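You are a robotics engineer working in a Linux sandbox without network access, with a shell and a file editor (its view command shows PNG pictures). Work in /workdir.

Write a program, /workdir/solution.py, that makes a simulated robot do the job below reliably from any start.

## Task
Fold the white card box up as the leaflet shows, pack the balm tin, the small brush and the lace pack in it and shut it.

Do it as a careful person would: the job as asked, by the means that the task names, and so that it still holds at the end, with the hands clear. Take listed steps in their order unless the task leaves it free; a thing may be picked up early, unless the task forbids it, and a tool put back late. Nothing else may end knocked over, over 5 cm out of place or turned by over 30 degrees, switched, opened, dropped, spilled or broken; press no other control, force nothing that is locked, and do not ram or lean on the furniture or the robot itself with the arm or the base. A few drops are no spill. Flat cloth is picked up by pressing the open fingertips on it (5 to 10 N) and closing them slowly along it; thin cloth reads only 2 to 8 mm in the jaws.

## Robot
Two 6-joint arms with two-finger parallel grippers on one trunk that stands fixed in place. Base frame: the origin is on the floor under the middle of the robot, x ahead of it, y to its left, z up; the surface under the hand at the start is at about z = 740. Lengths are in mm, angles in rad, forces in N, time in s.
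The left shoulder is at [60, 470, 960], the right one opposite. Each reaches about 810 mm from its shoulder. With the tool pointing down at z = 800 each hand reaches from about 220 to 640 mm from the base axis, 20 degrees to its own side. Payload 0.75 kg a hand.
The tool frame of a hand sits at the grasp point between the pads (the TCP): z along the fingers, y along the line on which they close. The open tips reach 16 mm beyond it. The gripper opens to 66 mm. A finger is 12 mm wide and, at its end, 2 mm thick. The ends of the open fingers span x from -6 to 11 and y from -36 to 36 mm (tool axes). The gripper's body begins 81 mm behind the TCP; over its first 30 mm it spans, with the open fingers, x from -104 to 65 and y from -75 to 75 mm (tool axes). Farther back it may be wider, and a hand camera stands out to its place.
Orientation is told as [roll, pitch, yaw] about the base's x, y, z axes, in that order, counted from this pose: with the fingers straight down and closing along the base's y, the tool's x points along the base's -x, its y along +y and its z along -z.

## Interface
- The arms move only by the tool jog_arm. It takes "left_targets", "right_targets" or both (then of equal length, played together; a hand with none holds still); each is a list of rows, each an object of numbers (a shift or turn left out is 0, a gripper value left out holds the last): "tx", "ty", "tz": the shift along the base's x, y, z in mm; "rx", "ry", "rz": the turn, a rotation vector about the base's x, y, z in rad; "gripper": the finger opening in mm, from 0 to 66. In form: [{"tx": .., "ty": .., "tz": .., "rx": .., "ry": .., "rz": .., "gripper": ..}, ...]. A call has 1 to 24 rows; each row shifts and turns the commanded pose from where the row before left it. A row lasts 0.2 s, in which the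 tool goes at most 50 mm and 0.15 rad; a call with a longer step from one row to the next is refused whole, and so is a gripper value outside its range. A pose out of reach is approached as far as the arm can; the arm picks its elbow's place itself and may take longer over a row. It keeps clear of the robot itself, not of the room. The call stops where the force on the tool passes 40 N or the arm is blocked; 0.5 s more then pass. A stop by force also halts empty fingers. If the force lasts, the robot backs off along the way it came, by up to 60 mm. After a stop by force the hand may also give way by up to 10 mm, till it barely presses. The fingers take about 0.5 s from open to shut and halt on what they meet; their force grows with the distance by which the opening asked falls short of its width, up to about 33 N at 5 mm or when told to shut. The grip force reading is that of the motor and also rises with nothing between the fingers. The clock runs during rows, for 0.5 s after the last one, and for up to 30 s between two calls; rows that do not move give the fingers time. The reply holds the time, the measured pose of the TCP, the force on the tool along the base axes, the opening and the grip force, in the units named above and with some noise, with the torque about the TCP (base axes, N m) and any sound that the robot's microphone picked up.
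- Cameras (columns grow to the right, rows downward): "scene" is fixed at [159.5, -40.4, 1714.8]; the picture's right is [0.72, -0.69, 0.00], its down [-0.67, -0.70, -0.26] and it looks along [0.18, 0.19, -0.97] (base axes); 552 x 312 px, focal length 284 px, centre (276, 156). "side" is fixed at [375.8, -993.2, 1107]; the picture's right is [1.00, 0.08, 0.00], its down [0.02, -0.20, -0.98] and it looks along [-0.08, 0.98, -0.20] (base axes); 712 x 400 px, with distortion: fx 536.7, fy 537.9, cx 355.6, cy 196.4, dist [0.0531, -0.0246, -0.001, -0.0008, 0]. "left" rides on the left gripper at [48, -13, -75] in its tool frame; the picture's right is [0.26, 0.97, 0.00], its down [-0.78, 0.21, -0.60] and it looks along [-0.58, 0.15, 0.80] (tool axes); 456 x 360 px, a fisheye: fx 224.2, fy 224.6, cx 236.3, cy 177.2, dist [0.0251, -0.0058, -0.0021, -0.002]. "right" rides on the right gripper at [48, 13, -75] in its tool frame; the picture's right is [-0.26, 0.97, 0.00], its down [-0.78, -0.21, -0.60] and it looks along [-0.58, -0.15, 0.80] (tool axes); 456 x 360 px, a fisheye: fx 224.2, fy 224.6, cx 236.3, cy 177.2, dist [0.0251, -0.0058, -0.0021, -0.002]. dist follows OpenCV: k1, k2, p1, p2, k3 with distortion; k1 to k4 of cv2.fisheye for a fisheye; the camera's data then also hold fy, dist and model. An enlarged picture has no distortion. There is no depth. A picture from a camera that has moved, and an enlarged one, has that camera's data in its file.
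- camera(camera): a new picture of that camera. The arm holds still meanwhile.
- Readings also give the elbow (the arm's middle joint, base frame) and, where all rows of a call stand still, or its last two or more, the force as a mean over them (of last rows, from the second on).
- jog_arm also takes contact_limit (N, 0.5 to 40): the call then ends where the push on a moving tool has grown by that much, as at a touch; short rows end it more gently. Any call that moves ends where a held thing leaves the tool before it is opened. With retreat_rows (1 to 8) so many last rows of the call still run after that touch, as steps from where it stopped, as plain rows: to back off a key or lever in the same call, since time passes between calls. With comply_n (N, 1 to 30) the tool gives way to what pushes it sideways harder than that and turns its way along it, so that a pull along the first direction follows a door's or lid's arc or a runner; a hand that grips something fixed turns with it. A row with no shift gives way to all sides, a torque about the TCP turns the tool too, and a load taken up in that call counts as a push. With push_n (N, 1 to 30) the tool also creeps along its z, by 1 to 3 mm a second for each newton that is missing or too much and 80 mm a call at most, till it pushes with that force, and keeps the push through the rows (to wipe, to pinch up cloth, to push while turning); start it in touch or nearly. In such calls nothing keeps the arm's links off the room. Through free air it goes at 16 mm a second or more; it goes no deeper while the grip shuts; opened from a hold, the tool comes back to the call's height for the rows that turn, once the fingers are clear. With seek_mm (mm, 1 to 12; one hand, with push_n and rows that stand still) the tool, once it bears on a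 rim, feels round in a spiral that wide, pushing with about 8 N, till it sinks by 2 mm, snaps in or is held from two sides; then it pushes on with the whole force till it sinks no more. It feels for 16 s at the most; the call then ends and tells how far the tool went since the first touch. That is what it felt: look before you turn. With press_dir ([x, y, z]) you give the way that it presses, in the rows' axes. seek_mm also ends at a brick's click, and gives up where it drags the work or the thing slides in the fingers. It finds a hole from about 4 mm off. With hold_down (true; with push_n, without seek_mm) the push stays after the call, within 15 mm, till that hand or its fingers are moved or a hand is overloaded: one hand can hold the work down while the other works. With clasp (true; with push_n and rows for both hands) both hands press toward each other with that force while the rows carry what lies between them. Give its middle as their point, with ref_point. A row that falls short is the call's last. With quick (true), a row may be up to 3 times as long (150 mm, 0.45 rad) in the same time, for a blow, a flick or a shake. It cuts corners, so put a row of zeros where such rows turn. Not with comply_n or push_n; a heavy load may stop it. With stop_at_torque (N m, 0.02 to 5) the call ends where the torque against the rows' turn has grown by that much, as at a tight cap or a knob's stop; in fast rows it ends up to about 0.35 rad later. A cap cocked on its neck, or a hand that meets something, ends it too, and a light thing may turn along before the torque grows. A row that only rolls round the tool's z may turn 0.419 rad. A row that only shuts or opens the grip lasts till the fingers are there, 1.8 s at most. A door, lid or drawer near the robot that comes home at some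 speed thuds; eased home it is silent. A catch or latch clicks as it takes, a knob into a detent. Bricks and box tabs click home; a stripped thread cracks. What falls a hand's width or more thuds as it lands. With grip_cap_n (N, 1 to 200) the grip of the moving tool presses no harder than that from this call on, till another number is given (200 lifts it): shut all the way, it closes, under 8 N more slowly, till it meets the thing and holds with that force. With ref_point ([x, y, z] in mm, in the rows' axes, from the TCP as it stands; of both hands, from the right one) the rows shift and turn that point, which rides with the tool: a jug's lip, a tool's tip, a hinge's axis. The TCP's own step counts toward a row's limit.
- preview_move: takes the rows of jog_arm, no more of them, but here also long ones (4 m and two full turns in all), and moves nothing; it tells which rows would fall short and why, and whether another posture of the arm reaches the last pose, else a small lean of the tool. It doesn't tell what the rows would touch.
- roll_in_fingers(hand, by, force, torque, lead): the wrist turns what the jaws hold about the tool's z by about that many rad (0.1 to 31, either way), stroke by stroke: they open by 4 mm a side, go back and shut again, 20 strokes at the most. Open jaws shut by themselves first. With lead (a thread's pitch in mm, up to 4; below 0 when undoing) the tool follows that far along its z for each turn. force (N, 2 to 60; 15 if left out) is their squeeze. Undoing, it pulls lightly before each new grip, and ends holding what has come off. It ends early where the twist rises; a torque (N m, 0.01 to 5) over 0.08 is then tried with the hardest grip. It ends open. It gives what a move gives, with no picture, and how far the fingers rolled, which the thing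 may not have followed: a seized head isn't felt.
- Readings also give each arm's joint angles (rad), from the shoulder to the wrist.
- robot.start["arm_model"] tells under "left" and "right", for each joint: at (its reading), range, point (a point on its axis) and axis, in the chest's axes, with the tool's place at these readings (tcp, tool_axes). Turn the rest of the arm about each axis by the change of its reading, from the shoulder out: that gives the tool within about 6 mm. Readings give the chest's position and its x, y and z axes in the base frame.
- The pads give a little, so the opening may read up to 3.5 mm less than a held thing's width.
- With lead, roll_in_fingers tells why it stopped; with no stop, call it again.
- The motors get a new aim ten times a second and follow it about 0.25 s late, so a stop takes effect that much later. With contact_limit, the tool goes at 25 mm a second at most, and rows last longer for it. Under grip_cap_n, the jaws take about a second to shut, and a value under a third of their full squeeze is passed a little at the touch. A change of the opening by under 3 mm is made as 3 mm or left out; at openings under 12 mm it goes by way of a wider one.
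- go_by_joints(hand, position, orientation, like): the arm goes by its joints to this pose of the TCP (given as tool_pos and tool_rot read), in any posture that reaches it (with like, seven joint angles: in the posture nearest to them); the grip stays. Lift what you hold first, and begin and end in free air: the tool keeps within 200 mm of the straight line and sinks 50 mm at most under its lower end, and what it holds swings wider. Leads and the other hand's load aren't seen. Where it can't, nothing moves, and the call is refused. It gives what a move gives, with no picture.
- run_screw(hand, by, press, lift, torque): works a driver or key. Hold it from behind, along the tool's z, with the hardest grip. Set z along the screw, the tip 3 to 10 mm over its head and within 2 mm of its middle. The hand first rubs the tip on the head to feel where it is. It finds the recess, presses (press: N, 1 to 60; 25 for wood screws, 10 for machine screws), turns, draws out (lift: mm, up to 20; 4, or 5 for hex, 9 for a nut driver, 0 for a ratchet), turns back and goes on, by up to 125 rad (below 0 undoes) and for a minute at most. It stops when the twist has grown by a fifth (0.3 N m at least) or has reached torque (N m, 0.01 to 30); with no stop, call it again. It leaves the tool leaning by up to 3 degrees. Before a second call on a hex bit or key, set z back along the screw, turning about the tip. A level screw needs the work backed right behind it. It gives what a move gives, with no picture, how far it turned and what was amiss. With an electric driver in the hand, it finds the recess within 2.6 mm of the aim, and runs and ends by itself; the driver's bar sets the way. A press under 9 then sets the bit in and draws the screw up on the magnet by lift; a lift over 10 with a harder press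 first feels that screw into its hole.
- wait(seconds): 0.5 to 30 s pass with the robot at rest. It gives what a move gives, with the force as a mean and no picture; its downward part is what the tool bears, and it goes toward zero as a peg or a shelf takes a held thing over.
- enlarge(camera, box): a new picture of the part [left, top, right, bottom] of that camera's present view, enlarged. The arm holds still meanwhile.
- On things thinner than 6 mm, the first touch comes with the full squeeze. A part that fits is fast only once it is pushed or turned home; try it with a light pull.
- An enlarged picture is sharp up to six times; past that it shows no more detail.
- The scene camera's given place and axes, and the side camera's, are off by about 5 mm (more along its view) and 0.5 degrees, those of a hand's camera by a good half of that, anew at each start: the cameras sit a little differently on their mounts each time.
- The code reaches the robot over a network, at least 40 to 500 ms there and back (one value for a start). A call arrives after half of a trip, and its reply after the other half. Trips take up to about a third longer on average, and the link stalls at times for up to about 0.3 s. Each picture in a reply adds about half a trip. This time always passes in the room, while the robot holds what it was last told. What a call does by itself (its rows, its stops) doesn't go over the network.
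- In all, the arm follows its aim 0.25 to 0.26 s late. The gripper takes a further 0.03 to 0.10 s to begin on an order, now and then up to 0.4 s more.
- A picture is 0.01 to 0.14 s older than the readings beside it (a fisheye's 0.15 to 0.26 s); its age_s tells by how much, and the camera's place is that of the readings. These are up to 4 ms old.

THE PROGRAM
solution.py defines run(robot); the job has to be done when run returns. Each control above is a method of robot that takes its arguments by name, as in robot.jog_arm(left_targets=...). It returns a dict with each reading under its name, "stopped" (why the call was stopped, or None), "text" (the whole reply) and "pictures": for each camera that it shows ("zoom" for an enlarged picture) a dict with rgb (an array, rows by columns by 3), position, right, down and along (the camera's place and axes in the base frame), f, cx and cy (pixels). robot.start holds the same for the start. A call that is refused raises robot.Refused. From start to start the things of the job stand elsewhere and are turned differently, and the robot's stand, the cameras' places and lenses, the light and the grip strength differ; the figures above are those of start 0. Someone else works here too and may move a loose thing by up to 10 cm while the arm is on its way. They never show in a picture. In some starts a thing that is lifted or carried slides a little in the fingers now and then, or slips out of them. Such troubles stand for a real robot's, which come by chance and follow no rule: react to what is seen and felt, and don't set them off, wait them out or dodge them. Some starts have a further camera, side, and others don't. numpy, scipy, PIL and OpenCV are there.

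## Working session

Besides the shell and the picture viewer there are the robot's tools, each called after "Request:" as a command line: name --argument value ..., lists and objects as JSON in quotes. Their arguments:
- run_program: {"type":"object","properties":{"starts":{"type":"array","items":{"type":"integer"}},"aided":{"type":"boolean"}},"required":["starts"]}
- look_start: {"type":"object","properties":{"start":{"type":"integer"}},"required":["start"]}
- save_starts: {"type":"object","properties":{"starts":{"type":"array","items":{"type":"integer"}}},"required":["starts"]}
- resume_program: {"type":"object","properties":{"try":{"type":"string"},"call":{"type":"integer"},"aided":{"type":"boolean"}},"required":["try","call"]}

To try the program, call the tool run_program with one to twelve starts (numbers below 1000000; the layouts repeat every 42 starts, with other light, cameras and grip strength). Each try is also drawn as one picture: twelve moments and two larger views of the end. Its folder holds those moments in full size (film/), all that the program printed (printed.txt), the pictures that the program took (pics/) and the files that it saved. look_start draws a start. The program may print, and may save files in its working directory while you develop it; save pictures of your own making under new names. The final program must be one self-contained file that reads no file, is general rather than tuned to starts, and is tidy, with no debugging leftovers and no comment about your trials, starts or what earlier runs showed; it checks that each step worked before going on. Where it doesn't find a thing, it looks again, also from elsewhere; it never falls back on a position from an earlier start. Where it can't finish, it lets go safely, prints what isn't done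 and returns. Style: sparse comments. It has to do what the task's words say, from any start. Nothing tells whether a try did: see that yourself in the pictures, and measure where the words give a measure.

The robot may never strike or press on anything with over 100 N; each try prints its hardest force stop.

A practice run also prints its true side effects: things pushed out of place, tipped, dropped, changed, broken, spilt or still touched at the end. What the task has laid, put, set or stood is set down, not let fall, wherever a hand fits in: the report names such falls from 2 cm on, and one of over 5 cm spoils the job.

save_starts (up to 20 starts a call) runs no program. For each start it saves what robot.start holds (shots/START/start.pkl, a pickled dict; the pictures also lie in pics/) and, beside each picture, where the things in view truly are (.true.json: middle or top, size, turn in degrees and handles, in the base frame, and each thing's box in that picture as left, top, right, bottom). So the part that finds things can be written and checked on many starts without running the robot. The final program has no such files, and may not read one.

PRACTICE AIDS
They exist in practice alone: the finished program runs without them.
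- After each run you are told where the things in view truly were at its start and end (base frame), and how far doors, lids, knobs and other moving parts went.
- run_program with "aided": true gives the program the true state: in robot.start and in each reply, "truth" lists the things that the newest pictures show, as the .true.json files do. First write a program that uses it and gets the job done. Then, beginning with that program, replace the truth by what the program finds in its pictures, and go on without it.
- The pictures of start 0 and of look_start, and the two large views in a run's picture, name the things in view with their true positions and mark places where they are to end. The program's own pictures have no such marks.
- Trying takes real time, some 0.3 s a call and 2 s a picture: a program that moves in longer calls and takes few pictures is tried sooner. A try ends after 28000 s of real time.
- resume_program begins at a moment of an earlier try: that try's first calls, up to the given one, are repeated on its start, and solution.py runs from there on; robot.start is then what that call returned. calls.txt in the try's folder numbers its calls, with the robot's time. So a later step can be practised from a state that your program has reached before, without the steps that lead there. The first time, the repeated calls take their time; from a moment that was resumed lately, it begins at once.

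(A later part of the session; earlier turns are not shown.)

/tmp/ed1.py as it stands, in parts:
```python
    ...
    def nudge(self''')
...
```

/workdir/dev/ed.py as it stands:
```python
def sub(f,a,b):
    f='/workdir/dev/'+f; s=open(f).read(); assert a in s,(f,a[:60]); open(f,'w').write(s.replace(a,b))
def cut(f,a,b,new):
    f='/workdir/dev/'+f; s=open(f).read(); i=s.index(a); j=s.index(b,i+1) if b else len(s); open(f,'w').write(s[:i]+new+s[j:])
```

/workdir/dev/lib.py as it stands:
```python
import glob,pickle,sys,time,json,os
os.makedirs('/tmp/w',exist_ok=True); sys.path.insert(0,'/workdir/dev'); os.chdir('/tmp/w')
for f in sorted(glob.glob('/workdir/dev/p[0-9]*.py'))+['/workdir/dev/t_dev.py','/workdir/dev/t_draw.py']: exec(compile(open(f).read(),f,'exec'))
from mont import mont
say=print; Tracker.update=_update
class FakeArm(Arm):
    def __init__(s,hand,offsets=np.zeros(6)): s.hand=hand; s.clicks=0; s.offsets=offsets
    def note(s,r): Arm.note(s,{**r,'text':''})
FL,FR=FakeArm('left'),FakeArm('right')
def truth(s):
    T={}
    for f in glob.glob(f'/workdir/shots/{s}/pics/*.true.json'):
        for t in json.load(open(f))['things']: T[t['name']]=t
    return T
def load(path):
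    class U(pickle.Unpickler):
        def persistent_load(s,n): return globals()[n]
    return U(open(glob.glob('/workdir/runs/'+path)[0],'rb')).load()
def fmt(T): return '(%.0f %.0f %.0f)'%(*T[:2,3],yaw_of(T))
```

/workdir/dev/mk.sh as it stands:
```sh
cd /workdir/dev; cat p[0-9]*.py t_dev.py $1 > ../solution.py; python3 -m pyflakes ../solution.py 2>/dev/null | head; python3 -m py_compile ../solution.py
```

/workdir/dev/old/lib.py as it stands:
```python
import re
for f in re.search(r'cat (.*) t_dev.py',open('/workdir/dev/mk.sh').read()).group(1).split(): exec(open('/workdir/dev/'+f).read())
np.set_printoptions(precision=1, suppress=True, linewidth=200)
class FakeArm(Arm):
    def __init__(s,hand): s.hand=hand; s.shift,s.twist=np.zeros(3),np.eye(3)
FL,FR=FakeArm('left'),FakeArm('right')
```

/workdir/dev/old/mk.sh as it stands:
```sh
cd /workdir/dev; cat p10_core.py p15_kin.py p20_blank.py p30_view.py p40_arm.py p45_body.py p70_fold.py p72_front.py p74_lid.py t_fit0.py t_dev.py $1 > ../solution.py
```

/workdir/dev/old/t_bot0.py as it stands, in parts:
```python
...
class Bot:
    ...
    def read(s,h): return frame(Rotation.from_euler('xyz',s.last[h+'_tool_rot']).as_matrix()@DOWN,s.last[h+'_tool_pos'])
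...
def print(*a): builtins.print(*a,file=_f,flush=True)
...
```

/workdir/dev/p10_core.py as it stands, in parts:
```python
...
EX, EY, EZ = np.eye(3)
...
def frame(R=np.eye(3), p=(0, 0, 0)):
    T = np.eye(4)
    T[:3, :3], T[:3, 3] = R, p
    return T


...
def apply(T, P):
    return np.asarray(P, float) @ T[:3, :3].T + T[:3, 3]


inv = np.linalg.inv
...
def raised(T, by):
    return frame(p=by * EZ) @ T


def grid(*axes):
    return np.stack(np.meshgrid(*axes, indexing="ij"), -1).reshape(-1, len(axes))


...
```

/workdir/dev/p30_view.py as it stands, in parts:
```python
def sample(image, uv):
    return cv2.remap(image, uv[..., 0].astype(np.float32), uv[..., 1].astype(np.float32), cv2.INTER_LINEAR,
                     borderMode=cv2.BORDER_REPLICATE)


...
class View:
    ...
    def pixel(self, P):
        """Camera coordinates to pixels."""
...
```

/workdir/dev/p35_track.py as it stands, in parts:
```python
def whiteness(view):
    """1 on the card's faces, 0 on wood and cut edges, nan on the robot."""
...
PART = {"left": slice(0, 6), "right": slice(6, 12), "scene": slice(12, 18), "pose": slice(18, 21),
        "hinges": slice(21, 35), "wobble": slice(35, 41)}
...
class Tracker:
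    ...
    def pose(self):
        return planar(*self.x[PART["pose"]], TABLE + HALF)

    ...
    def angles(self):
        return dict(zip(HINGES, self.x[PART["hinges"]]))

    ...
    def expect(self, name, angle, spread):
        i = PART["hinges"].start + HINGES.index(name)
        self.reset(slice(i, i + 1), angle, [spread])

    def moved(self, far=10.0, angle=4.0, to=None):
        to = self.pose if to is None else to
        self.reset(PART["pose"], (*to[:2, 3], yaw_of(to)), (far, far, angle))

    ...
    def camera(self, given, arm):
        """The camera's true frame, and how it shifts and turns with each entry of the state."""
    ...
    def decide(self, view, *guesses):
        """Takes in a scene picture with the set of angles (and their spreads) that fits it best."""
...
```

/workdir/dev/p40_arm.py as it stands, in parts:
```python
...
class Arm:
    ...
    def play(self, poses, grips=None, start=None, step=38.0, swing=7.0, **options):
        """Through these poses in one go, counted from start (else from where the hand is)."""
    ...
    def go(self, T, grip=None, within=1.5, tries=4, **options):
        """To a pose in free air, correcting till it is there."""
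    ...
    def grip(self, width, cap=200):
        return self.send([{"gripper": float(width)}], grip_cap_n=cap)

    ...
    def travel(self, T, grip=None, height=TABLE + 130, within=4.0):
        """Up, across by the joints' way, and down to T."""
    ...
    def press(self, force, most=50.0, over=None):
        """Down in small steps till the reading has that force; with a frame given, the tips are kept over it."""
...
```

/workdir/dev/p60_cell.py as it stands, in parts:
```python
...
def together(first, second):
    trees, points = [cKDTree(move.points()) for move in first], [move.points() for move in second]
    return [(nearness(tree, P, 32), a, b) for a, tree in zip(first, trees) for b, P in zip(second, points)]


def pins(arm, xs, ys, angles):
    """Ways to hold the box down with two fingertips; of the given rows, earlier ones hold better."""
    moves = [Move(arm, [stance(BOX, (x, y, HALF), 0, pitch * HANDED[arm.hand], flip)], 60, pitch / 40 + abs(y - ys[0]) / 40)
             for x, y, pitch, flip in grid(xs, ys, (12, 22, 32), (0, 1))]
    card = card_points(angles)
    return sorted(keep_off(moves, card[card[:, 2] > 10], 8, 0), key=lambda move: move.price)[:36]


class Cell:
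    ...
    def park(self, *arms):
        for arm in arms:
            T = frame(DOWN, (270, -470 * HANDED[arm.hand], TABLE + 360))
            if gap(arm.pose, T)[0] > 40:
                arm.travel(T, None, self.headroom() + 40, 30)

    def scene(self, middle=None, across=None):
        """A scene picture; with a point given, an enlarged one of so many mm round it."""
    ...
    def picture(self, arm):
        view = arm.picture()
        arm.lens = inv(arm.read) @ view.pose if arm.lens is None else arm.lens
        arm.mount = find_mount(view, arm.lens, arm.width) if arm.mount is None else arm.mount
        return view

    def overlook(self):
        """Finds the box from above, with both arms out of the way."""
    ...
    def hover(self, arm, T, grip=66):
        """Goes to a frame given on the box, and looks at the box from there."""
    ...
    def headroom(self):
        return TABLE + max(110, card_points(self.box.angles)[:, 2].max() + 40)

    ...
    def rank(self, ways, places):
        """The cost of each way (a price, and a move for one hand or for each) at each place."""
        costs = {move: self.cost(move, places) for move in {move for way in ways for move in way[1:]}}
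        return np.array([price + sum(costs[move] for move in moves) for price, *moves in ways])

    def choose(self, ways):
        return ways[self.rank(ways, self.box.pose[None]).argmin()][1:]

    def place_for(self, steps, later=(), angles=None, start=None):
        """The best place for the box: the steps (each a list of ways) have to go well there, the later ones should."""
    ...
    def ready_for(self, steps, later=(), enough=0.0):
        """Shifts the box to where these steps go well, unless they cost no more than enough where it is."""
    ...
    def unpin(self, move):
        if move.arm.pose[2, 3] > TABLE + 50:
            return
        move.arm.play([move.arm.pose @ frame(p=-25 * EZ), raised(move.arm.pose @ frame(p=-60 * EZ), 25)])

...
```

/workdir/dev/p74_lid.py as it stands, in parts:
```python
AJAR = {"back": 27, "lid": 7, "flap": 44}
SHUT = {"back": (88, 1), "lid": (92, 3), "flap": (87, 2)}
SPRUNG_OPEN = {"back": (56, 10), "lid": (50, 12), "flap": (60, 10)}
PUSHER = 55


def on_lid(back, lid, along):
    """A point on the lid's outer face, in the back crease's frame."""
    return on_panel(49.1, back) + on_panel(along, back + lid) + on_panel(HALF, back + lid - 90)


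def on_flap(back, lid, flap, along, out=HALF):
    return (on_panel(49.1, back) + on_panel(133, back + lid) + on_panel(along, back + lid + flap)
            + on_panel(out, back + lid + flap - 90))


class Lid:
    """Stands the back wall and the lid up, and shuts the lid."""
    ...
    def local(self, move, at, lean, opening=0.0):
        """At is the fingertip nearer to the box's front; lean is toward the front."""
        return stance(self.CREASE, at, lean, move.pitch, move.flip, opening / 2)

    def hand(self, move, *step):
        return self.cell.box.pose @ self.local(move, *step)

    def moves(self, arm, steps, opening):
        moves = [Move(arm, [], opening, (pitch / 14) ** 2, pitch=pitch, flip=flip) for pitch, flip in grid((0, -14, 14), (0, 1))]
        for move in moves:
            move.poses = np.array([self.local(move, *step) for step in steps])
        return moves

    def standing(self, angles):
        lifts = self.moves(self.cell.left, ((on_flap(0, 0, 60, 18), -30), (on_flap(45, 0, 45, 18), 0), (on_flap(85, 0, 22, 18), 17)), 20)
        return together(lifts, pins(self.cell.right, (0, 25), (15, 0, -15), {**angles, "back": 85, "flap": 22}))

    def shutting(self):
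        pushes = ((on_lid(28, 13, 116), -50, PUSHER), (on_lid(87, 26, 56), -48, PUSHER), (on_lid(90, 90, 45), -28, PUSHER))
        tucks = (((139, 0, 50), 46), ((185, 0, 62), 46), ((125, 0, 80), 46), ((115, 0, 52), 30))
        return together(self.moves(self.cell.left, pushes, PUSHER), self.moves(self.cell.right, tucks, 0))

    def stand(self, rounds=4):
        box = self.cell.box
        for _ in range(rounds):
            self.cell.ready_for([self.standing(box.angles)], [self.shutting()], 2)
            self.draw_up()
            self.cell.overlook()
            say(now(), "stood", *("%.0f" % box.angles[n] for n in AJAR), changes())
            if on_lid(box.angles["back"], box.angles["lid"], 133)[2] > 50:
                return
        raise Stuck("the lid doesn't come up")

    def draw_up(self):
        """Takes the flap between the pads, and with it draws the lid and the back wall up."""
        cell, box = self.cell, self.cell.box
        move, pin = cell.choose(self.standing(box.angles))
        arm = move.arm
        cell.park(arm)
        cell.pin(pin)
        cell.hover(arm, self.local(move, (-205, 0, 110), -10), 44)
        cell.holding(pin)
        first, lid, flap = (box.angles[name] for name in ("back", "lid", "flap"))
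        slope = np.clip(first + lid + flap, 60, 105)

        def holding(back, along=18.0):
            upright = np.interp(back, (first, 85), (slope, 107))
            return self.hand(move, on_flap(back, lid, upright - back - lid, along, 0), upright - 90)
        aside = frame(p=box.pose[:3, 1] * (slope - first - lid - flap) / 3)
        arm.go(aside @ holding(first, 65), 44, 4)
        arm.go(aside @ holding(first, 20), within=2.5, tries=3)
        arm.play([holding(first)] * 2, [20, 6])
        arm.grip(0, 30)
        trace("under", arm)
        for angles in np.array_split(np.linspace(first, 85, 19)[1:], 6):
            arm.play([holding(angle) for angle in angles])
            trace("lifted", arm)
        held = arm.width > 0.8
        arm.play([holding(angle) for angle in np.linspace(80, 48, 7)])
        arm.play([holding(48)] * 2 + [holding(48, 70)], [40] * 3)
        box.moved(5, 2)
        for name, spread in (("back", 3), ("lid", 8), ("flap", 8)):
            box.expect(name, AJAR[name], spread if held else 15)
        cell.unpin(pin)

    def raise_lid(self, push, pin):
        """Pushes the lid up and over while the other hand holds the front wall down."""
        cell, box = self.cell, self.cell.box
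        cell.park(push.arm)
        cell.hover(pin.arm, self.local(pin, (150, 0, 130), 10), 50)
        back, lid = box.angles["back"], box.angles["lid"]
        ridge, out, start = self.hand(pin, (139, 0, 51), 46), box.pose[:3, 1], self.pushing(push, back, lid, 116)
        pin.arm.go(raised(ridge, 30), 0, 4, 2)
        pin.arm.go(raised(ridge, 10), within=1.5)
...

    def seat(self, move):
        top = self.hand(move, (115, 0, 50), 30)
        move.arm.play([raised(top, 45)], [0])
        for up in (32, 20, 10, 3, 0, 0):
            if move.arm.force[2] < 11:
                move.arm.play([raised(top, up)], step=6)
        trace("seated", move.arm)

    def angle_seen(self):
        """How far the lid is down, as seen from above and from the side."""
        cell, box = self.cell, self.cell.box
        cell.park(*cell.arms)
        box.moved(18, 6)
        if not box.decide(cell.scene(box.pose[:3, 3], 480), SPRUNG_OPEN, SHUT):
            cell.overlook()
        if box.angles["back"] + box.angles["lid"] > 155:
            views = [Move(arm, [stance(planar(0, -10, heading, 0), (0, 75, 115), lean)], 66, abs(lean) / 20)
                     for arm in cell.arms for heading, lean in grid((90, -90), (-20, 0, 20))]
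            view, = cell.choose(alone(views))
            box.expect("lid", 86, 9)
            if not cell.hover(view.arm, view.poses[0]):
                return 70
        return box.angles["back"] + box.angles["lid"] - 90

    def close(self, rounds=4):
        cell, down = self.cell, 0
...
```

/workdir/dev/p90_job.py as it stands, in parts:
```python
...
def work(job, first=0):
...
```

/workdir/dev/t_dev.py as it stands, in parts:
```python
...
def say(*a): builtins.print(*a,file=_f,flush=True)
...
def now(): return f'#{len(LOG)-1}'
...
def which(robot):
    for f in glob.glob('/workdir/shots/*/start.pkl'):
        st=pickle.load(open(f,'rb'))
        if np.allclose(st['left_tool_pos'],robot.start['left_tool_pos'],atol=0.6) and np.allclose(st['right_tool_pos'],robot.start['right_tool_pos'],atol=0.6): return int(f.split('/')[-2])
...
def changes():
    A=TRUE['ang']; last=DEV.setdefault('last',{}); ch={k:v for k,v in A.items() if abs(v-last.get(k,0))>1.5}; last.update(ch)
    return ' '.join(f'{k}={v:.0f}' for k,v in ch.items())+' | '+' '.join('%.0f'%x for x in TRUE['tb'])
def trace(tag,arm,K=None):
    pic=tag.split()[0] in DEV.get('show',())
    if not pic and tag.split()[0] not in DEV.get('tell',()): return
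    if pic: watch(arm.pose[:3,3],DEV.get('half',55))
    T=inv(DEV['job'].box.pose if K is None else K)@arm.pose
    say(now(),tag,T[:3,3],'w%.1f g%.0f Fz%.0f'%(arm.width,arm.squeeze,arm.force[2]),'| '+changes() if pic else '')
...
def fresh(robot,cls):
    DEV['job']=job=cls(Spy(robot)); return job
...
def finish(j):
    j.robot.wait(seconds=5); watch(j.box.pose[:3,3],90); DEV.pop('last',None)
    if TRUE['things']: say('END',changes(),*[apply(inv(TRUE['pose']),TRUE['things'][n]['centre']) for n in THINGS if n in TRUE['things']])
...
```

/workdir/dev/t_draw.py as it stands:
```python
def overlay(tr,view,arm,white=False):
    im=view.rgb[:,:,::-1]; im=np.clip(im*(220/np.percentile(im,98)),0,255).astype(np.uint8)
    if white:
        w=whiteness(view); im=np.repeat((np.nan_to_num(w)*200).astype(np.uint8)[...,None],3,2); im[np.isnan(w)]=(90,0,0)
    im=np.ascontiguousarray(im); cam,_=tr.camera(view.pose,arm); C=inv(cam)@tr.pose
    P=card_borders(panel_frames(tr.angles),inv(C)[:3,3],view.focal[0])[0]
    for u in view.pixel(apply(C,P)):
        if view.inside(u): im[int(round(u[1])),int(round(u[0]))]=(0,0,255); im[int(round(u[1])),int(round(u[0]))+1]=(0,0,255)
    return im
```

```bash
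cd /workdir/dev; cat > /tmp/e.py <<'EOF'
exec(open('/workdir/dev/ed.py').read())
f='p74_lid.py'
sub(f,'AJAR = {"back": 27, "lid": 7, "flap": 44}','AJAR = {"back": 25, "lid": 6, "flap": 62}')
sub(f,'PUSHER = 55\n','PUSHER, HOOK = 55, 15\n')
sub(f,'''        return together(lifts, pins(self.cell.right, (0, 25), (15, 0, -15), {**angles, "back": 85, "flap": 22}))
''','''        ways = together(lifts, pins(self.cell.right, (0, 25), (15, 0, -15), {**angles, "back": 85, "flap": 22}))
        for move in lifts:
            move.poses = np.r_[move.poses, [self.local(move, on_flap(21, 0, 130, 18), 61)]]
        return ways
''')
sub(f,'''        tucks = (((139, 0, 50), 46), ((185, 0, 62), 46), ((125, 0, 80), 46), ((115, 0, 52), 30))
        return together(self.moves(self.cell.left, pushes, PUSHER), self.moves(self.cell.right, tucks, 0))
''','''        tucks = (((140, 0, 50), 46, -HOOK), ((185, 0, 66), 46), ((125, 0, 80), 46), ((115, 0, 52), 30))
        return together(self.moves(self.cell.left, pushes, PUSHER), self.moves(self.cell.right, tucks, HOOK))
''')
sub(f,'''        for _ in range(rounds):
            self.cell.ready_for([self.standing''','''        for attempt in range(rounds):
            self.cell.ready_for([self.standing''')
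sub(f,'''            if on_lid(box.angles["back"], box.angles["lid"], 133)[2] > 50:
''','''            if on_lid(box.angles["back"], box.angles["lid"], 133)[2] > 45 and (box.angles["flap"] > 48 or attempt > 1):
''')
cut(f,'    def draw_up(self):','    def seat(self, move):','''    def draw_up(self):
        """Takes the flap between the pads, and with it draws the lid and the back wall up; then curls the flap."""
        cell, box = self.cell, self.cell.box
        move, pin = cell.choose(self.standing(box.angles))
        arm = move.arm
        cell.park(arm)
        cell.pin(pin)
        cell.hover(arm, self.local(move, (-205, 0, 110 + 1.5 * box.angles["back"]), -10), 44)
        cell.holding(pin)
        first, lid, flap = (box.angles[name] for name in ("back", "lid", "flap"))
        slope = np.clip(first + lid + flap, 60, 105)

        def holding(back, upright, along=18.0):
            return self.hand(move, on_flap(back, lid, upright - back - lid, along, 0), upright - 90)
        aside = frame(p=box.pose[:3, 1] * (slope - first - lid - flap) / 3)
        arm.go(aside @ holding(first, slope, 65), 44, 4)
        arm.go(aside @ holding(first, slope, 20), within=2.5, tries=3)
        arm.play([holding(first, slope)] * 2, [20, 6])
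        arm.grip(0, 30)
        trace("under", arm)
        for steps in np.array_split(np.linspace((first, slope), (85, 107), 19)[1:], 6):
            arm.play([holding(*step) for step in steps])
            trace("lifted", arm)
        held = arm.width > 0.8
        arm.play([holding(*step) for step in np.linspace((80, 105), (32, 88), 9)])
        cell.unpin(pin)
        cell.park(pin.arm)
        trace("lowered", arm)
        for steps in np.array_split(np.linspace((32, 88), (21 - lid, 151), 13)[1:], 3):
            arm.play([holding(*step) for step in steps])
        trace("curled", arm)
        arm.play([holding(*step) for step in np.linspace((21 - lid, 151), (29, 96), 9)[1:]])
        arm.play([holding(29, 96)] * 2 + [holding(29, 96, 75)], [44] * 3)
        box.moved(8, 3)
        for name, spread in (("back", 4), ("lid", 8), ("flap", 9)):
            box.expect(name, AJAR[name], spread if held else 15)

    def pushing(self, move, back, lid, along=45, opening=PUSHER):
        return self.hand(move, on_lid(back, lid, along), np.interp(back + lid, (110, 150, 180), (-50, -42, -28)), opening)

    def raise_lid(self, push, pin):
        """Pushes the lid up and over while the other hand is hooked over the front wall; False if it jams."""
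        cell, box = self.cell, self.cell.box
        cell.park(push.arm)
        cell.hover(pin.arm, self.local(pin, (150, 0, 130), 10), 50)
        back, lid = box.angles["back"], box.angles["lid"]
        if lid < 30:
            path = [(back, lid, 116), (62, 16, 100), (78, 20, 76), (87, 26, 56), (89, 38, 45), (89, 48, 45), (89, 58, 45)]
            path = np.c_[np.maximum(path, (back, lid, 0)), [PUSHER] * len(path)]
        else:
            path = np.array([(back, lid, 6, 20), (88, lid, 6, 20), (89, lid, 25, 35), (89, max(lid, 58), 45, PUSHER)])
        ridge, out, start = self.hand(pin, (140, 0, 51), 46, -HOOK), box.pose[:3, 1], self.pushing(push, *path[0])
        pin.arm.go(raised(ridge, 30), HOOK, 4, 2)
        pin.arm.go(raised(ridge, 12), within=1.5)
        pin.arm.press(16, 28, ridge)
        trace("pinned", pin.arm)
        push.arm.travel(frame(p=60 * out + 30 * EZ) @ start, path[0, 3], cell.headroom() + 20)
        push.arm.go(frame(p=22 * out) @ start, within=3)
        legs = np.linspace(path[:-1], path[1:], 4, axis=1)[:, 1:]
        free = all(push.arm.play([self.pushing(push, *step) for step in leg], leg[:, 3], step=14) for leg in legs)
        if free:
            push.arm.go(self.pushing(push, *path[-1]), within=2, tries=2)
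        trace("pushed", push.arm)
        pin.arm.play([frame(p=-by * out + up * EZ) @ ridge for by, up in ((5, 8), (45, 18), (45, 85))], [None, None, 0])
        trace("unpinned", push.arm)
        return free

    def white_share(self, view, xs, ys):
        """How much of this grid, laid over the box's top, is card in a scene picture."""
        box = self.cell.box
        uv = view.pixel(apply(inv(box.camera(view.pose, None)[0]) @ box.pose, grid(xs, ys, [51.0])))
        return np.mean(sample(whiteness(view), uv[None]) > 0.5)

    def tuck_flap(self, push, tuck, reach):
        """Turns the flap under and leads it in behind the front wall; False if it then stands out over the wall."""
        def tucking(lid, angle):
            return self.hand(tuck, on_flap(89, lid, angle, np.interp(angle, (70, 105), (reach, 25))), 46)
        push.arm.go(self.pushing(push, 89, 64), within=2, tries=2)
        tuck.arm.go(tucking(64, 12), within=3)
        tuck.arm.play([tucking(64, angle) for angle in (35, 55, 75, 95, 112)], step=5)
        tuck.arm.go(tucking(64, 112), within=2, tries=2)
        trace("tucked", tuck.arm)
        for lid in (69, 74, 78):
            tuck.arm.play([tucking(min(lid, 77), 108)], step=5)
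            push.arm.go(self.pushing(push, 89, lid), tries=2)
            trace("entered", tuck.arm)
        tuck.arm.play([self.hand(tuck, (131, 0, 57), 46)])
        push.arm.go(self.pushing(push, 89, 84), tries=2)
        tuck.arm.play([raised(tuck.arm.pose @ frame(p=-back * EZ), up) for back, up in ((8, 3), (30, 8), (45, 35))], step=10)
        share = self.white_share(self.cell.scene(self.cell.box.pose[:3, 3], 420), np.arange(-60, 61, 4.0), [-88])
        say(now(), "left, beyond %.2f Fz %.0f" % (share, push.arm.force[2]), changes())
        return share < 0.5

    def shut(self):
        push, tuck = self.cell.choose(self.shutting())
        if self.raise_lid(push, tuck) and any(self.tuck_flap(push, tuck, reach) for reach in (28, 34)) and push.arm.force[2] < 16:
            self.seat(tuck)
        push.arm.play([push.arm.pose @ frame(p=-by * EZ) for by in (10, 70)], step=14)
        tuck.arm.nudge(60 * EZ)
        trace("off", tuck.arm)

''')
sub(f,'''        cell, box = self.cell, self.cell.box
        cell.park(*cell.arms)
        box.moved(18, 6)
        if not box.decide(cell.scene(box.pose[:3, 3], 480), SPRUNG_OPEN, SHUT):
            cell.overlook()
        if box.angles["back"] + box.angles["lid"] > 155:
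''','''        cell, box, place = self.cell, self.cell.box, self.cell.box.pose
        cell.park(*cell.arms)
        above = cell.scene(place[:3, 3], 500)
        for far, guesses in ((18, (SPRUNG_OPEN, SHUT)), (40, (SPRUNG_OPEN,))):
            box.moved(far, far / 3, place)
            if box.decide(above, *guesses):
                if self.down() < 65 or self.white_share(above, np.arange(-74, 75, 4.0), np.arange(-52, 61, 4.0)) > 0.94:
                    break
        else:
            cell.overlook()
            return min(self.down(), 60)
        if self.down() >= 65:
''')
sub(f,'''        return box.angles["back"] + box.angles["lid"] - 90

''','''        return self.down()

    def down(self):
        return self.cell.box.angles["back"] + self.cell.box.angles["lid"] - 90

''')
EOF
cat ed.py; python3 /tmp/e.py; sed -n '/def seat/,$p' p74_lid.py
```

```text
def sub(f,a,b):
    f='/workdir/dev/'+f; s=open(f).read(); assert a in s,(f,a[:60]); open(f,'w').write(s.replace(a,b))
def cut(f,a,b,new):
    f='/workdir/dev/'+f; s=open(f).read(); i=s.index(a); j=s.index(b,i+1) if b else len(s); open(f,'w').write(s[:i]+new+s[j:])
    def seat(self, move):
        top = self.hand(move, (115, 0, 50), 30)
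        move.arm.play([raised(top, 45)], [0])
        for up in (32, 20, 10, 3, 0, 0):
            if move.arm.force[2] < 11:
                move.arm.play([raised(top, up)], step=6)
        trace("seated", move.arm)

    def angle_seen(self):
        """How far the lid is down, as seen from above and from the side."""
        cell, box, place = self.cell, self.cell.box, self.cell.box.pose
        cell.park(*cell.arms)
        above = cell.scene(place[:3, 3], 500)
        for far, guesses in ((18, (SPRUNG_OPEN, SHUT)), (40, (SPRUNG_OPEN,))):
            box.moved(far, far / 3, place)
            if box.decide(above, *guesses):
                if self.down() < 65 or self.white_share(above, np.arange(-74, 75, 4.0), np.arange(-52, 61, 4.0)) > 0.94:
                    break
        else:
            cell.overlook()
            return min(self.down(), 60)
        if self.down() >= 65:
            views = [Move(arm, [stance(planar(0, -10, heading, 0), (0, 75, 115), lean)], 66, abs(lean) / 20)
                     for arm in cell.arms for heading, lean in grid((90, -90), (-20, 0, 20))]
            view, = cell.choose(alone(views))
            box.expect("lid", 86, 9)
            if not cell.hover(view.arm, view.poses[0]):
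                return 70
        return self.down()

    def down(self):
        return self.cell.box.angles["back"] + self.cell.box.angles["lid"] - 90

    def close(self, rounds=4):
        cell, down = self.cell, 0
        for _ in range(rounds):
            cell.ready_for([self.shutting()], enough=3)
            if down < 65:
                self.shut()
            else:
                _, move = cell.choose(self.shutting())
                cell.park(move.arm.other)
                move.arm.travel(self.hand(move, (115, 0, 125), 30), 0, cell.headroom())
                self.seat(move)
                move.arm.nudge(60 * EZ)
            down = self.angle_seen()
            say(now(), "lid seen %.0f ?%.1f" % (down, cell.box.doubt("lid")), changes())
            if down > 83:
                return
        raise Stuck("the lid doesn't stay shut")
```

```bash
cd /workdir; ls runs | sed -n '/^05[0-9]/p' | tr '\n' ' '; echo; ls runs | sed 's/.*start//' | sort -n | uniq | tr '\n' ' '; echo; ls shots | sort -n | tr '\n' ' '; du -sh runs; df -h . | tail -1; nproc
```

```text
050_start12 051_start12 052_start12 053_start12 054_start12 055_start1 055_start16 055_start21 055_start3 055_start6 055_start8 056_start0 056_start1 056_start16 056_start20 056_start28 056_start3 056_start35 056_start5 056_start6 056_start7 056_start8 056_start9 
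0 1 2 3 4 5 6 7 8 9 12 15 16 17 18 19 20 21 24 28 35 
0 1 2 3 4 5 6 7 8 9 10 11 12 13 14 15 16 17 18 19 20 21 22 23 24 25 26 27 28 29 30 31 32 33 34 35 36 37 38 39 6.6G	runs
/dev/vda        252G  8.1G   74G  10% /
2
```

```bash
cd /workdir/dev; cat > e2.py <<'EOF'
@guarded
def run(robot):
    j=fresh(robot,Job); DEV['cam']='scene'; DEV['show']=('squeezed','pinned','unpinned','tucked','lowered','curled')
    if which(robot) in (3,35):
        real=Lid.tuck_flap; state={'n':0}
        def spoil(s,push,tuck,reach):
            state['n']+=1
            if state['n']>2: return real(s,push,tuck,reach)
            push.arm.go(s.pushing(push,89,77),tries=2); say(now(),'SPOILT',changes()); return False
        Lid.tuck_flap=spoil
    work(j); finish(j)
EOF
sh mk.sh e2.py
cat > d23.py <<'EOF'
exec(open('lib.py').read())
for run in ('056_start20','056_start5','056_start35','056_start0'):
    j=load(run+'/mark_front.pkl')['job']
    for a in j.arms: a.offsets=j.box.x[PART[a.hand]]
    l=Lid(j); t=time.time(); w=l.standing(j.box.angles); s=l.shutting()
    g=j.place_for([w],[s]); print(run,fmt(j.box.pose),j.rank(w,j.box.pose[None]).min(),j.rank(s,j.box.pose[None]).min(),fmt(g),j.rank(w,g[None]).min(),j.rank(s,g[None]).min(),time.time()-t)
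path=np.array([(1,2,3,4),(5,6,7,8),(9,10,11,12.)]); print(np.linspace(path[:-1], path[1:], 4, axis=1)[:, 1:])
EOF
python3 d23.py
```

```text
056_start20 (355 33 -10) 0.5504891944262353 2.432133815188597 (355 33 -10) 0.5504891944262353 2.432133815188597 1.9804644584655762
056_start5 (333 60 -7) 0.7708867487912827 0.3320070287366917 (333 60 -7) 0.7708867487912827 0.3320070287366917 2.793097734451294
056_start35 (352 29 -11) 0.5520759224346915 0.3876907167306962 (352 29 -11) 0.5520759224346915 0.3876907167306962 1.7406768798828125
056_start0 (357 28 -8) 0.5618499674185656 0.03990485505345294 (357 28 -8) 0.5618499674185656 0.03990485505345294 1.9318947792053223
[[[ 2.3  3.3  4.3  5.3]
  [ 3.7  4.7  5.7  6.7]
  [ 5.   6.   7.   8. ]]

 [[ 6.3  7.3  8.3  9.3]
  [ 7.7  8.7  9.7 10.7]
  [ 9.  10.  11.  12. ]]]
```

Request:
run_program --starts '[3,35,6,7,5,20,2,4,10,11,13,14]' --aided true

```text
start 3: the program ran to its end; ended at 2802 s after 1813 calls; force stops 2, the hardest at 40 N; side effects: none; picture: runs/057_start3/film.png
truly, at the start (base frame, mm): white card box middle [316.0, 292.0, 741.0], turned 9.0 degrees; balm tin middle [581.0, 108.0, 750.0], turned 166.0 degrees; white card box inside top [316.0, 294.0, 743.0], turned 9.0 degrees; small brush middle [306.0, -41.0, 750.0], turned -138.0 degrees; lace pack middle [473.0, 85.0, 749.0], turned -113.0 degrees; white card box back wall middle [302.0, 387.0, 741.0], turned to -0.0 degrees (shut 90.0, open 0.0); white card box right back ear middle [416.0, 404.0, 741.0], turned to 0.0 degrees (shut 90.0, open 0.0); white card box lid middle [288.0, 477.0, 741.0], turned to -0.0 degrees (shut 90.0, open 0.0); white card box right lid wing middle [392.0, 496.0, 741.0], turned to 0.0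 degrees (shut 90.0, open 0.0); white card box right side middle [431.0, 310.0, 741.0], turned to 0.0 degrees (shut 90.0, open 0.0); white card box left back ear middle [187.0, 369.0, 741.0], turned to 0.0 degrees (shut 90.0, open 0.0); box leaflet middle [638.0, 381.0, 873.0], turned -93.0 degrees; white card box lid flap middle [275.0, 563.0, 741.0], turned to 0.0 degrees (shut 90.0, open 0.0); white card box left lid wing middle [183.0, 464.0, 741.0], turned to 0.0 degrees (shut 90.0, open 0.0); white card box left side middle [201.0, 275.0, 741.0], turned to 0.0 degrees (shut 90.0, open 0.0); white card box front wall middle [331.0, 197.0, 741.0], turned to -0.0 degrees (shut 90.0, open 0.0)
truly, at the end (base frame, mm): white card box middle [334.0, 19.0, 741.0], turned -2.0 degrees; balm tin middle [388.0, 31.0, 753.0], turned 171.0 degrees; white card box inside top [334.0, 20.0, 743.0], turned -2.0 degrees; small brush middle [306.0, -9.0, 753.0], turned 179.0 degrees; lace pack middle [303.0, 43.0, 752.0], turned -3.0 degrees; brown cream jar middle [270.0, -205.0, 760.0], turned -90.0 degrees
truly, parts that move: white card box back wall turns from 90 (shut) to 0 (open) degrees: -0 at the start, -1.4 to 90.5 on the way, 87.4 at the end; white card box right back ear turns from 90 (shut) to 0 (open) degrees: 0 at the start, -6.3 to 167.1 on the way, 89.4 at the end; white card box lid turns from 90 (shut) to 0 (open) degrees: -0 at the start, -0.2 to 92.5 on the way, 92.5 at the end; white card box right lid wing turns from 90 (shut) to 0 (open) degrees: 0 at the start, 0 to 165.8 on the way, 91.3 at the end; white card box right side turns from 90 (shut) to 0 (open) degrees: 0 at the start, 0 to 137.6 on the way, 89.3 at the end; white card box left back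 ear turns from 90 (shut) to 0 (open) degrees: 0 at the start, -14.1 to 166.6 on the way, 89.4 at the end; white card box lid flap turns from 90 (shut) to 0 (open) degrees: 0 at the start, 0 to 125.7 on the way, 87.2 at the end; white card box left lid wing turns from 90 (shut) to 0 (open) degrees: 0 at the start, 0 to 171.9 on the way, 94.2 at the end
The box is folded, packed and shut.

start 35: the program ran to its end; ended at 276 s after 222 calls; force stops 0; side effects: none; picture: runs/057_start35/film.png
truly, at the start (base frame, mm): white card box middle [339.0, 240.0, 741.0], turned -21.0 degrees; balm tin middle [305.0, -4.0, 750.0], turned 5.0 degrees; white card box inside top [340.0, 242.0, 743.0], turned -21.0 degrees; small brush middle [554.0, 97.0, 750.0], turned -121.0 degrees; lace pack middle [372.0, -131.0, 749.0], turned -115.0 degrees; black cream dauber middle [345.0, -235.0, 769.0], turned -90.0 degrees; white card box back wall middle [374.0, 330.0, 741.0], turned to -0.0 degrees (shut 90.0, open 0.0); white cream dauber middle [420.0, -235.0, 769.0], turned -90.0 degrees; white card box left back ear middle [266.0, 372.0, 741.0], turned to 0.0 degrees (shut 90.0, open 0.0); white card box inner wall middle [284.0, 99.0, 741.0], turned to -0.0 degrees (shut 90.0, open 0.0); white card box right front ear middle [412.0, 107.0, 741.0], turned to -0.0 degrees (shut 90.0, open 0.0); white card box left side middle [231.0, 283.0, 741.0], turned to 0.0 degrees (shut 90.0, open 0.0); blue cream dauber middle [270.0, -235.0, 769.0], turned -90.0 degrees; white card box wall top middle [294.0, 125.0, 741.0], turned to -0.0 degrees (shut 90.0, open 0.0); white card box lid middle [407.0, 415.0, 741.0], turned to -0.0 degrees (shut 90.0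, open 0.0); white card box left lid wing middle [310.0, 456.0, 741.0], turned to 0.0 degrees (shut 90.0, open 0.0)
truly, at the end (base frame, mm): white card box middle [339.0, 240.0, 741.0], turned -21.0 degrees; balm tin middle [582.0, -278.0, 750.0], turned 73.0 degrees; white card box inside top [340.0, 242.0, 743.0], turned -21.0 degrees; small brush middle [554.0, 97.0, 750.0], turned -121.0 degrees; lace pack middle [522.0, -151.0, 749.0], turned 60.0 degrees; white card box left lid wing middle [310.0, 456.0, 741.0], turned to 0.0 degrees (shut 90.0, open 0.0); white card box left back ear middle [266.0, 372.0, 741.0], turned to 0.0 degrees (shut 90.0, open 0.0); brown cream jar middle [270.0, -305.0, 760.0], turned -90.0 degrees; white cream jar middle [345.0, -305.0, 760.0], turned -90.0 degrees; white card box lid middle [407.0, 415.0, 741.0], turned to -0.0 degrees (shut 90.0, open 0.0); white card box lid flap middle [439.0, 495.0, 741.0], turned to 0.0 degrees (shut 90.0, open 0.0); white card box back wall middle [374.0, 330.0, 741.0], turned to -0.0 degrees (shut 90.0, open 0.0); black cream jar middle [420.0, -305.0, 760.0], turned -90.0 degrees; white card box left side middle [231.0, 283.0, 741.0], turned to 0.0 degrees (shut 90.0, open 0.0); blue cream dauber middle [270.0, -235.0, 769.0], turned -90.0 degrees; black cream dauber middle [345.0, -235.0, 769.0], turned -90.0 degrees
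truly, parts that move: white card box back wall turns from 90 (shut) to 0 (open) degrees: -0 at the start, -0 to -0 on the way, -0 at the end; white card box left back ear turns from 90 (shut) to 0 (open) degrees: 0 at the start, 0 to 0 on the way, 0 at the end; white card box inner wall turns from 90 (shut) to 0 (open) degrees: -0 at the start, -0 to -0 on the way, -0 at the end; white card box right front ear turns from 90 (shut) to 0 (open) degrees: -0 at the start, -0 to -0 on the way, -0 at the end; white card box left side turns from 90 (shut) to 0 (open) degrees: 0 at the start, 0 to 0 on the way, 0 at the end; white card box wall top turns from 90 (shut) to 0 (open) degrees: -0 at the start, -0 to -0 on the way, -0 at the end; white card box lid turns from 90 (shut) to 0 (open) degrees: -0 at the start, -0 to -0 on the way, -0 at the end; white card box left lid wing turns from 90 (shut) to 0 (open) degrees: 0 at the start, 0 to 0 on the way, 0 at the end
Stopped: the small brush can't be picked up. Not done: fold up the side walls; turn the ears in; lock the front wall; raise the lid; pack the tin, the brush and the laces; shut the box.

start 6: the program ran to its end; ended at 2010 s after 1622 calls; force stops 4, the hardest at 40 N; side effects: none; picture: runs/057_start6/film.png
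truly, at the start (base frame, mm): white card box middle [459.0, 330.0, 741.0], turned 29.0 degrees; balm tin middle [435.0, -10.0, 750.0], turned 101.0 degrees; white card box inside top [458.0, 332.0, 743.0], turned 29.0 degrees; small brush middle [556.0, 62.0, 750.0], turned -171.0 degrees; lace pack middle [609.0, -91.0, 749.0], turned -70.0 degrees; white card box back wall middle [412.0, 415.0, 741.0], turned to -0.0 degrees (shut 90.0, open 0.0); white card box front wall middle [505.0, 246.0, 741.0], turned to -0.0 degrees (shut 90.0, open 0.0); white card box right side middle [561.0, 386.0, 741.0], turned to 0.0 degrees (shut 90.0, open 0.0); blue cream dauber middle [420.0, -185.0, 769.0], turned -90.0 degrees; white card box wall top middle [518.0, 221.0, 741.0], turned to -0.0 degrees (shut 90.0, open 0.0); white card box left side middle [357.0, 275.0, 741.0], turned to 0.0 degrees (shut 90.0, open 0.0); white card box right back ear middle [514.0, 470.0, 741.0], turned to 0.0 degrees (shut 90.0, open 0.0); white card box right front ear middle [607.0, 301.0, 741.0], turned to -0.0 degrees (shut 90.0, open 0.0); white card box inner wall middle [531.0, 197.0, 741.0], turned to 0.0 degrees (shut 90.0, open 0.0); white card box left back ear middle [311.0, 359.0, 741.0], turned to 0.0 degrees (shut 90.0, open 0.0); white card box left front ear middle [404.0, 189.0, 741.0], turned to -0.0 degrees (shut 90.0, open 0.0)
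truly, at the end (base frame, mm): white card box middle [373.0, 24.0, 741.0], turned -8.0 degrees; balm tin middle [358.0, -256.0, 750.0], turned 22.0 degrees; white card box inside top [374.0, 26.0, 743.0], turned -8.0 degrees; small brush middle [685.0, 127.0, 750.0], turned 150.0 degrees; lace pack middle [609.0, -91.0, 749.0], turned -70.0 degrees; white card box lid flap middle [403.0, 241.0, 861.0], turned to 63.9 degrees (shut 90.0, open 0.0); white card box left lid wing middle [310.0, 195.0, 818.0], turned to 94.2 degrees (shut 90.0, open 0.0); white card box lid middle [396.0, 192.0, 801.0], turned to 13.6 degrees (shut 90.0, open 0.0); brown cream jar middle [420.0, -255.0, 760.0], turned -90.0 degrees
truly, parts that move: white card box back wall turns from 90 (shut) to 0 (open) degrees: -0 at the start, -1.1 to 73.7 on the way, 23.6 at the end; white card box front wall turns from 90 (shut) to 0 (open) degrees: -0 at the start, -0.2 to 90.7 on the way, 89.4 at the end; white card box right side turns from 90 (shut) to 0 (open) degrees: 0 at the start, 0 to 138.5 on the way, 89.2 at the end; white card box wall top turns from 90 (shut) to 0 (open) degrees: -0 at the start, -2.1 to 90.4 on the way, 88.4 at the end; white card box left side turns from 90 (shut) to 0 (open) degrees: 0 at the start, 0 to 142.6 on the way, 89.5 at the end; white card box right back ear turns from 90 (shut) to 0 (open) degrees: 0 at the start, -8 to 167.1 on the way, 87.3 at the end; white card box right front ear turns from 90 (shut) to 0 (open) degrees: -0 at the start, -8 to 167.6 on the way, 89.6 at the end; white card box inner wall turns from 90 (shut) to 0 (open) degrees: 0 at the start, -2 to 127.4 on the way, 90.7 at the end
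Stopped: the small brush can't be picked up. Not done: pack the tin, the brush and the laces; shut the box.

start 7: the program ran to its end; ended at 2137 s after 1637 calls; force stops 2, the hardest at 40 N; side effects: none; picture: runs/057_start7/film.png
truly, at the start (base frame, mm): white card box middle [449.0, 195.0, 741.0], turned 36.0 degrees; balm tin middle [445.0, -172.0, 750.0], turned 89.0 degrees; white card box inside top [448.0, 196.0, 743.0], turned 36.0 degrees; small brush middle [483.0, -71.0, 750.0], turned 123.0 degrees; lace pack middle [332.0, -185.0, 749.0], turned -142.0 degrees; white card box left side middle [356.0, 126.0, 741.0], turned to 0.0 degrees (shut 90.0, open 0.0); white card box left back ear middle [299.0, 204.0, 741.0], turned to 0.0 degrees (shut 90.0, open 0.0); white card box left front ear middle [413.0, 48.0, 741.0], turned to -0.0 degrees (shut 90.0, open 0.0); white card box back wall middle [393.0, 273.0, 741.0], turned to -0.0 degrees (shut 90.0, open 0.0); white card box left lid wing middle [252.0, 286.0, 741.0], turned to 0.0 degrees (shut 90.0, open 0.0); white card box front wall middle [506.0, 117.0, 741.0], turned to -0.0 degrees (shut 90.0, open 0.0); white card box wall top middle [523.0, 95.0, 741.0], turned to -0.0 degrees (shut 90.0, open 0.0); white card box lid middle [339.0, 346.0, 741.0], turned to -0.0 degrees (shut 90.0, open 0.0); white card box inner wall middle [539.0, 73.0, 741.0], turned to -0.0 degrees (shut 90.0, open 0.0); blue cream dauber middle [320.0, -285.0, 769.0], turned -90.0 degrees; black cream dauber middle [395.0, -285.0, 769.0], turned -90.0 degrees
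truly, at the end (base frame, mm): white card box middle [354.0, 24.0, 741.0], turned -12.0 degrees; balm tin middle [407.0, 26.0, 753.0], turned 4.0 degrees; white card box inside top [354.0, 26.0, 743.0], turned -12.0 degrees; small brush middle [325.0, 1.0, 753.0], turned -9.0 degrees; lace pack middle [329.0, 51.0, 752.0], turned 169.0 degrees; brown cream jar middle [320.0, -355.0, 760.0], turned -90.0 degrees; white cream jar middle [395.0, -355.0, 760.0], turned -90.0 degrees; blue cream dauber middle [320.0, -285.0, 769.0], turned -90.0 degrees; black cream dauber middle [395.0, -285.0, 769.0], turned -90.0 degrees; black cream jar middle [470.0, -355.0, 760.0], turned -90.0 degrees; white cream dauber middle [470.0, -285.0, 769.0], turned -90.0 degrees
truly, parts that move: white card box left side turns from 90 (shut) to 0 (open) degrees: 0 at the start, 0 to 141.9 on the way, 89.5 at the end; white card box left back ear turns from 90 (shut) to 0 (open) degrees: 0 at the start, -15 to 166 on the way, 89.4 at the end; white card box left front ear turns from 90 (shut) to 0 (open) degrees: -0 at the start, -15 to 167.2 on the way, 89.6 at the end; white card box back wall turns from 90 (shut) to 0 (open) degrees: -0 at the start, -1 to 90.5 on the way, 87.4 at the end; white card box left lid wing turns from 90 (shut) to 0 (open) degrees: 0 at the start, 0 to 172 on the way, 94.9 at the end; white card box front wall turns from 90 (shut) to 0 (open) degrees: -0 at the start, -0.3 to 90.7 on the way, 89.5 at the end; white card box wall top turns from 90 (shut) to 0 (open) degrees: -0 at the start, -2.3 to 85.3 on the way, 83.1 at the end; white card box lid turns from 90 (shut) to 0 (open) degrees: -0 at the start, -0.2 to 93.2 on the way, 93.2 at the end
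The box is folded, packed and shut.

start 5: the program ran to its end; ended at 3279 s after 2352 calls; force stops 4, the hardest at 40 N; side effects: dauber blue tipped; dauber blue was pushed out of place; picture: runs/057_start5/film.png
truly, at the start (base frame, mm): white card box middle [381.0, 269.0, 741.0], turned -22.0 degrees; balm tin middle [326.0, -22.0, 750.0], turned 98.0 degrees; white card box inside top [381.0, 271.0, 743.0], turned -22.0 degrees; small brush middle [461.0, -77.0, 750.0], turned -78.0 degrees; lace pack middle [554.0, -72.0, 749.0], turned 98.0 degrees; white card box back wall middle [417.0, 359.0, 741.0], turned to -0.0 degrees (shut 90.0, open 0.0); white card box right side middle [489.0, 226.0, 741.0], turned to 0.0 degrees (shut 90.0, open 0.0); white card box right back ear middle [524.0, 315.0, 741.0], turned to 0.0 degrees (shut 90.0, open 0.0); white card box front wall middle [345.0, 180.0, 741.0], turned to -0.0 degrees (shut 90.0, open 0.0); blue cream dauber middle [320.0, -185.0, 769.0], turned -90.0 degrees; black cream dauber middle [395.0, -185.0, 769.0], turned -90.0 degrees; white card box right front ear middle [452.0, 135.0, 741.0], turned to -0.0 degrees (shut 90.0, open 0.0); white card box left side middle [273.0, 313.0, 741.0], turned to 0.0 degrees (shut 90.0, open 0.0); white card box wall top middle [334.0, 154.0, 741.0], turned to -0.0 degrees (shut 90.0, open 0.0); white card box lid middle [451.0, 443.0, 741.0], turned to -0.0 degrees (shut 90.0, open 0.0); white card box left back ear middle [309.0, 401.0, 741.0], turned to 0.0 degrees (shut 90.0, open 0.0)
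truly, at the end (base frame, mm): white card box middle [295.0, 57.0, 741.0], turned 0.0 degrees; balm tin middle [350.0, 46.0, 753.0], turned -64.0 degrees; white card box inside top [295.0, 59.0, 743.0], turned 0.0 degrees; small brush middle [273.0, 32.0, 753.0], turned -4.0 degrees; lace pack middle [261.0, 72.0, 752.0], turned 176.0 degrees; brown cream jar middle [320.0, -255.0, 760.0], turned -90.0 degrees; white cream jar middle [395.0, -255.0, 760.0], turned -90.0 degrees; blue cream dauber middle [248.0, -225.0, 752.0], turned -174.0 degrees
truly, parts that move: white card box back wall turns from 90 (shut) to 0 (open) degrees: -0 at the start, -0.7 to 91.6 on the way, 88.4 at the end; white card box right side turns from 90 (shut) to 0 (open) degrees: 0 at the start, 0 to 138.7 on the way, 88.7 at the end; white card box right back ear turns from 90 (shut) to 0 (open) degrees: 0 at the start, -8.7 to 166.3 on the way, 97.4 at the end; white card box front wall turns from 90 (shut) to 0 (open) degrees: -0 at the start, -0.3 to 91.6 on the way, 36.7 at the end; white card box right front ear turns from 90 (shut) to 0 (open) degrees: -0 at the start, -8.6 to 168.8 on the way, 84.3 at the end; white card box left side turns from 90 (shut) to 0 (open) degrees: 0 at the start, 0 to 142.5 on the way, 88.7 at the end; white card box wall top turns from 90 (shut) to 0 (open) degrees: -0 at the start, -2.2 to 79.8 on the way, 40 at the end; white card box lid turns from 90 (shut) to 0 (open) degrees: -0 at the start, -0.3 to 89.4 on the way, 89.4 at the end
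The box is folded, packed and shut.

start 20: the program ran to its end; ended at 2301 s after 1834 calls; force stops 25, the hardest at 48 N; side effects: none; picture: runs/057_start20/film.png
truly, at the start (base frame, mm): white card box middle [336.0, 253.0, 741.0], turned 26.0 degrees; balm tin middle [291.0, 11.0, 750.0], turned 161.0 degrees; white card box inside top [335.0, 254.0, 743.0], turned 26.0 degrees; small brush middle [323.0, -80.0, 750.0], turned -154.0 degrees; lace pack middle [455.0, 29.0, 749.0], turned -35.0 degrees; white card box left front ear middle [276.0, 114.0, 741.0], turned to -0.0 degrees (shut 90.0, open 0.0); blue cream dauber middle [270.0, -185.0, 769.0], turned -90.0 degrees; white card box inner wall middle [404.0, 117.0, 741.0], turned to 0.0 degrees (shut 90.0, open 0.0); black cream dauber middle [345.0, -185.0, 769.0], turned -90.0 degrees; white card box wall top middle [392.0, 142.0, 741.0], turned to 0.0 degrees (shut 90.0, open 0.0); white card box right side middle [440.0, 305.0, 741.0], turned to 0.0 degrees (shut 90.0, open 0.0); white card box front wall middle [379.0, 167.0, 741.0], turned to -0.0 degrees (shut 90.0, open 0.0); white card box right back ear middle [397.0, 390.0, 741.0], turned to 0.0 degrees (shut 90.0, open 0.0); white card box left side middle [232.0, 201.0, 741.0], turned to -0.0 degrees (shut 90.0, open 0.0); white cream dauber middle [420.0, -185.0, 769.0], turned -90.0 degrees; box leaflet middle [662.0, 234.0, 873.0], turned -86.0 degrees
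truly, at the end (base frame, mm): white card box middle [360.0, 111.0, 742.0], turned -23.0 degrees; balm tin middle [534.0, -133.0, 750.0], turned 138.0 degrees; white card box inside top [361.0, 113.0, 743.0], turned -23.0 degrees; small brush middle [586.0, -244.0, 750.0], turned -177.0 degrees; lace pack middle [620.0, -364.0, 749.0], turned -90.0 degrees; white card box left lid wing middle [357.0, 320.0, 760.0], turned to 95.2 degrees (shut 90.0, open 0.0); brown cream jar middle [270.0, -255.0, 760.0], turned -90.0 degrees; white cream jar middle [345.0, -255.0, 760.0], turned -90.0 degrees; white card box left back ear middle [317.0, 205.0, 775.0], turned to 89.0 degrees (shut 90.0, open 0.0); white card box lid flap middle [468.0, 363.0, 742.0], turned to 0.3 degrees (shut 90.0, open 0.0); black cream jar middle [420.0, -255.0, 760.0], turned -90.0 degrees; white card box lid middle [434.0, 283.0, 742.0], turned to 0.0 degrees (shut 90.0, open 0.0)
truly, parts that move: white card box left front ear turns from 90 (shut) to 0 (open) degrees: -0 at the start, -14.2 to 172 on the way, 91.3 at the end; white card box inner wall turns from 90 (shut) to 0 (open) degrees: 0 at the start, -2.2 to 107 on the way, 36 at the end; white card box wall top turns from 90 (shut) to 0 (open) degrees: 0 at the start, -2.1 to 11.5 on the way, 1.5 at the end; white card box right side turns from 90 (shut) to 0 (open) degrees: 0 at the start, 0 to 139.6 on the way, 78.2 at the end; white card box front wall turns from 90 (shut) to 0 (open) degrees: -0 at the start, -0.3 to 106.5 on the way, 61.4 at the end; white card box right back ear turns from 90 (shut) to 0 (open) degrees: 0 at the start, -10.5 to 167.3 on the way, 84.7 at the end; white card box left side turns from 90 (shut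) to 0 (open) degrees: -0 at the start, -0 to 141.6 on the way, 65.4 at the end; white card box lid turns from 90 (shut) to 0 (open) degrees: 0 at the start, -0.3 to 0.2 on the way, 0 at the end
Stopped: the front wall doesn't lock. Not done: lock the front wall; raise the lid; pack the tin, the brush and the laces; shut the box.

start 2: the program ran to its end; ended at 2450 s after 1885 calls; force stops 4, the hardest at 48 N; side effects: none; picture: runs/057_start2/film.png
truly, at the start (base frame, mm): white card box middle [346.0, 146.0, 741.0], turned -12.0 degrees; balm tin middle [515.0, -39.0, 750.0], turned 98.0 degrees; white card box inside top [346.0, 147.0, 743.0], turned -12.0 degrees; small brush middle [373.0, -131.0, 750.0], turned 59.0 degrees; lace pack middle [507.0, -147.0, 749.0], turned -116.0 degrees; white card box right side middle [459.0, 121.0, 741.0], turned to 0.0 degrees (shut 90.0, open 0.0); white card box back wall middle [367.0, 240.0, 741.0], turned to -0.0 degrees (shut 90.0, open 0.0); white card box right back ear middle [480.0, 214.0, 741.0], turned to 0.0 degrees (shut 90.0, open 0.0); white card box front wall middle [325.0, 52.0, 741.0], turned to -0.0 degrees (shut 90.0, open 0.0); white card box right front ear middle [438.0, 25.0, 741.0], turned to -0.0 degrees (shut 90.0, open 0.0); white card box wall top middle [319.0, 24.0, 741.0], turned to -0.0 degrees (shut 90.0, open 0.0); white card box left side middle [233.0, 171.0, 741.0], turned to 0.0 degrees (shut 90.0, open 0.0); white card box left back ear middle [253.0, 264.0, 741.0], turned to 0.0 degrees (shut 90.0, open 0.0); white card box lid middle [386.0, 329.0, 741.0], turned to -0.0 degrees (shut 90.0, open 0.0); white card box inner wall middle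 [313.0, -2.0, 741.0], turned to -0.0 degrees (shut 90.0, open 0.0); white card box right lid wing middle [490.0, 309.0, 741.0], turned to 0.0 degrees (shut 90.0, open 0.0)
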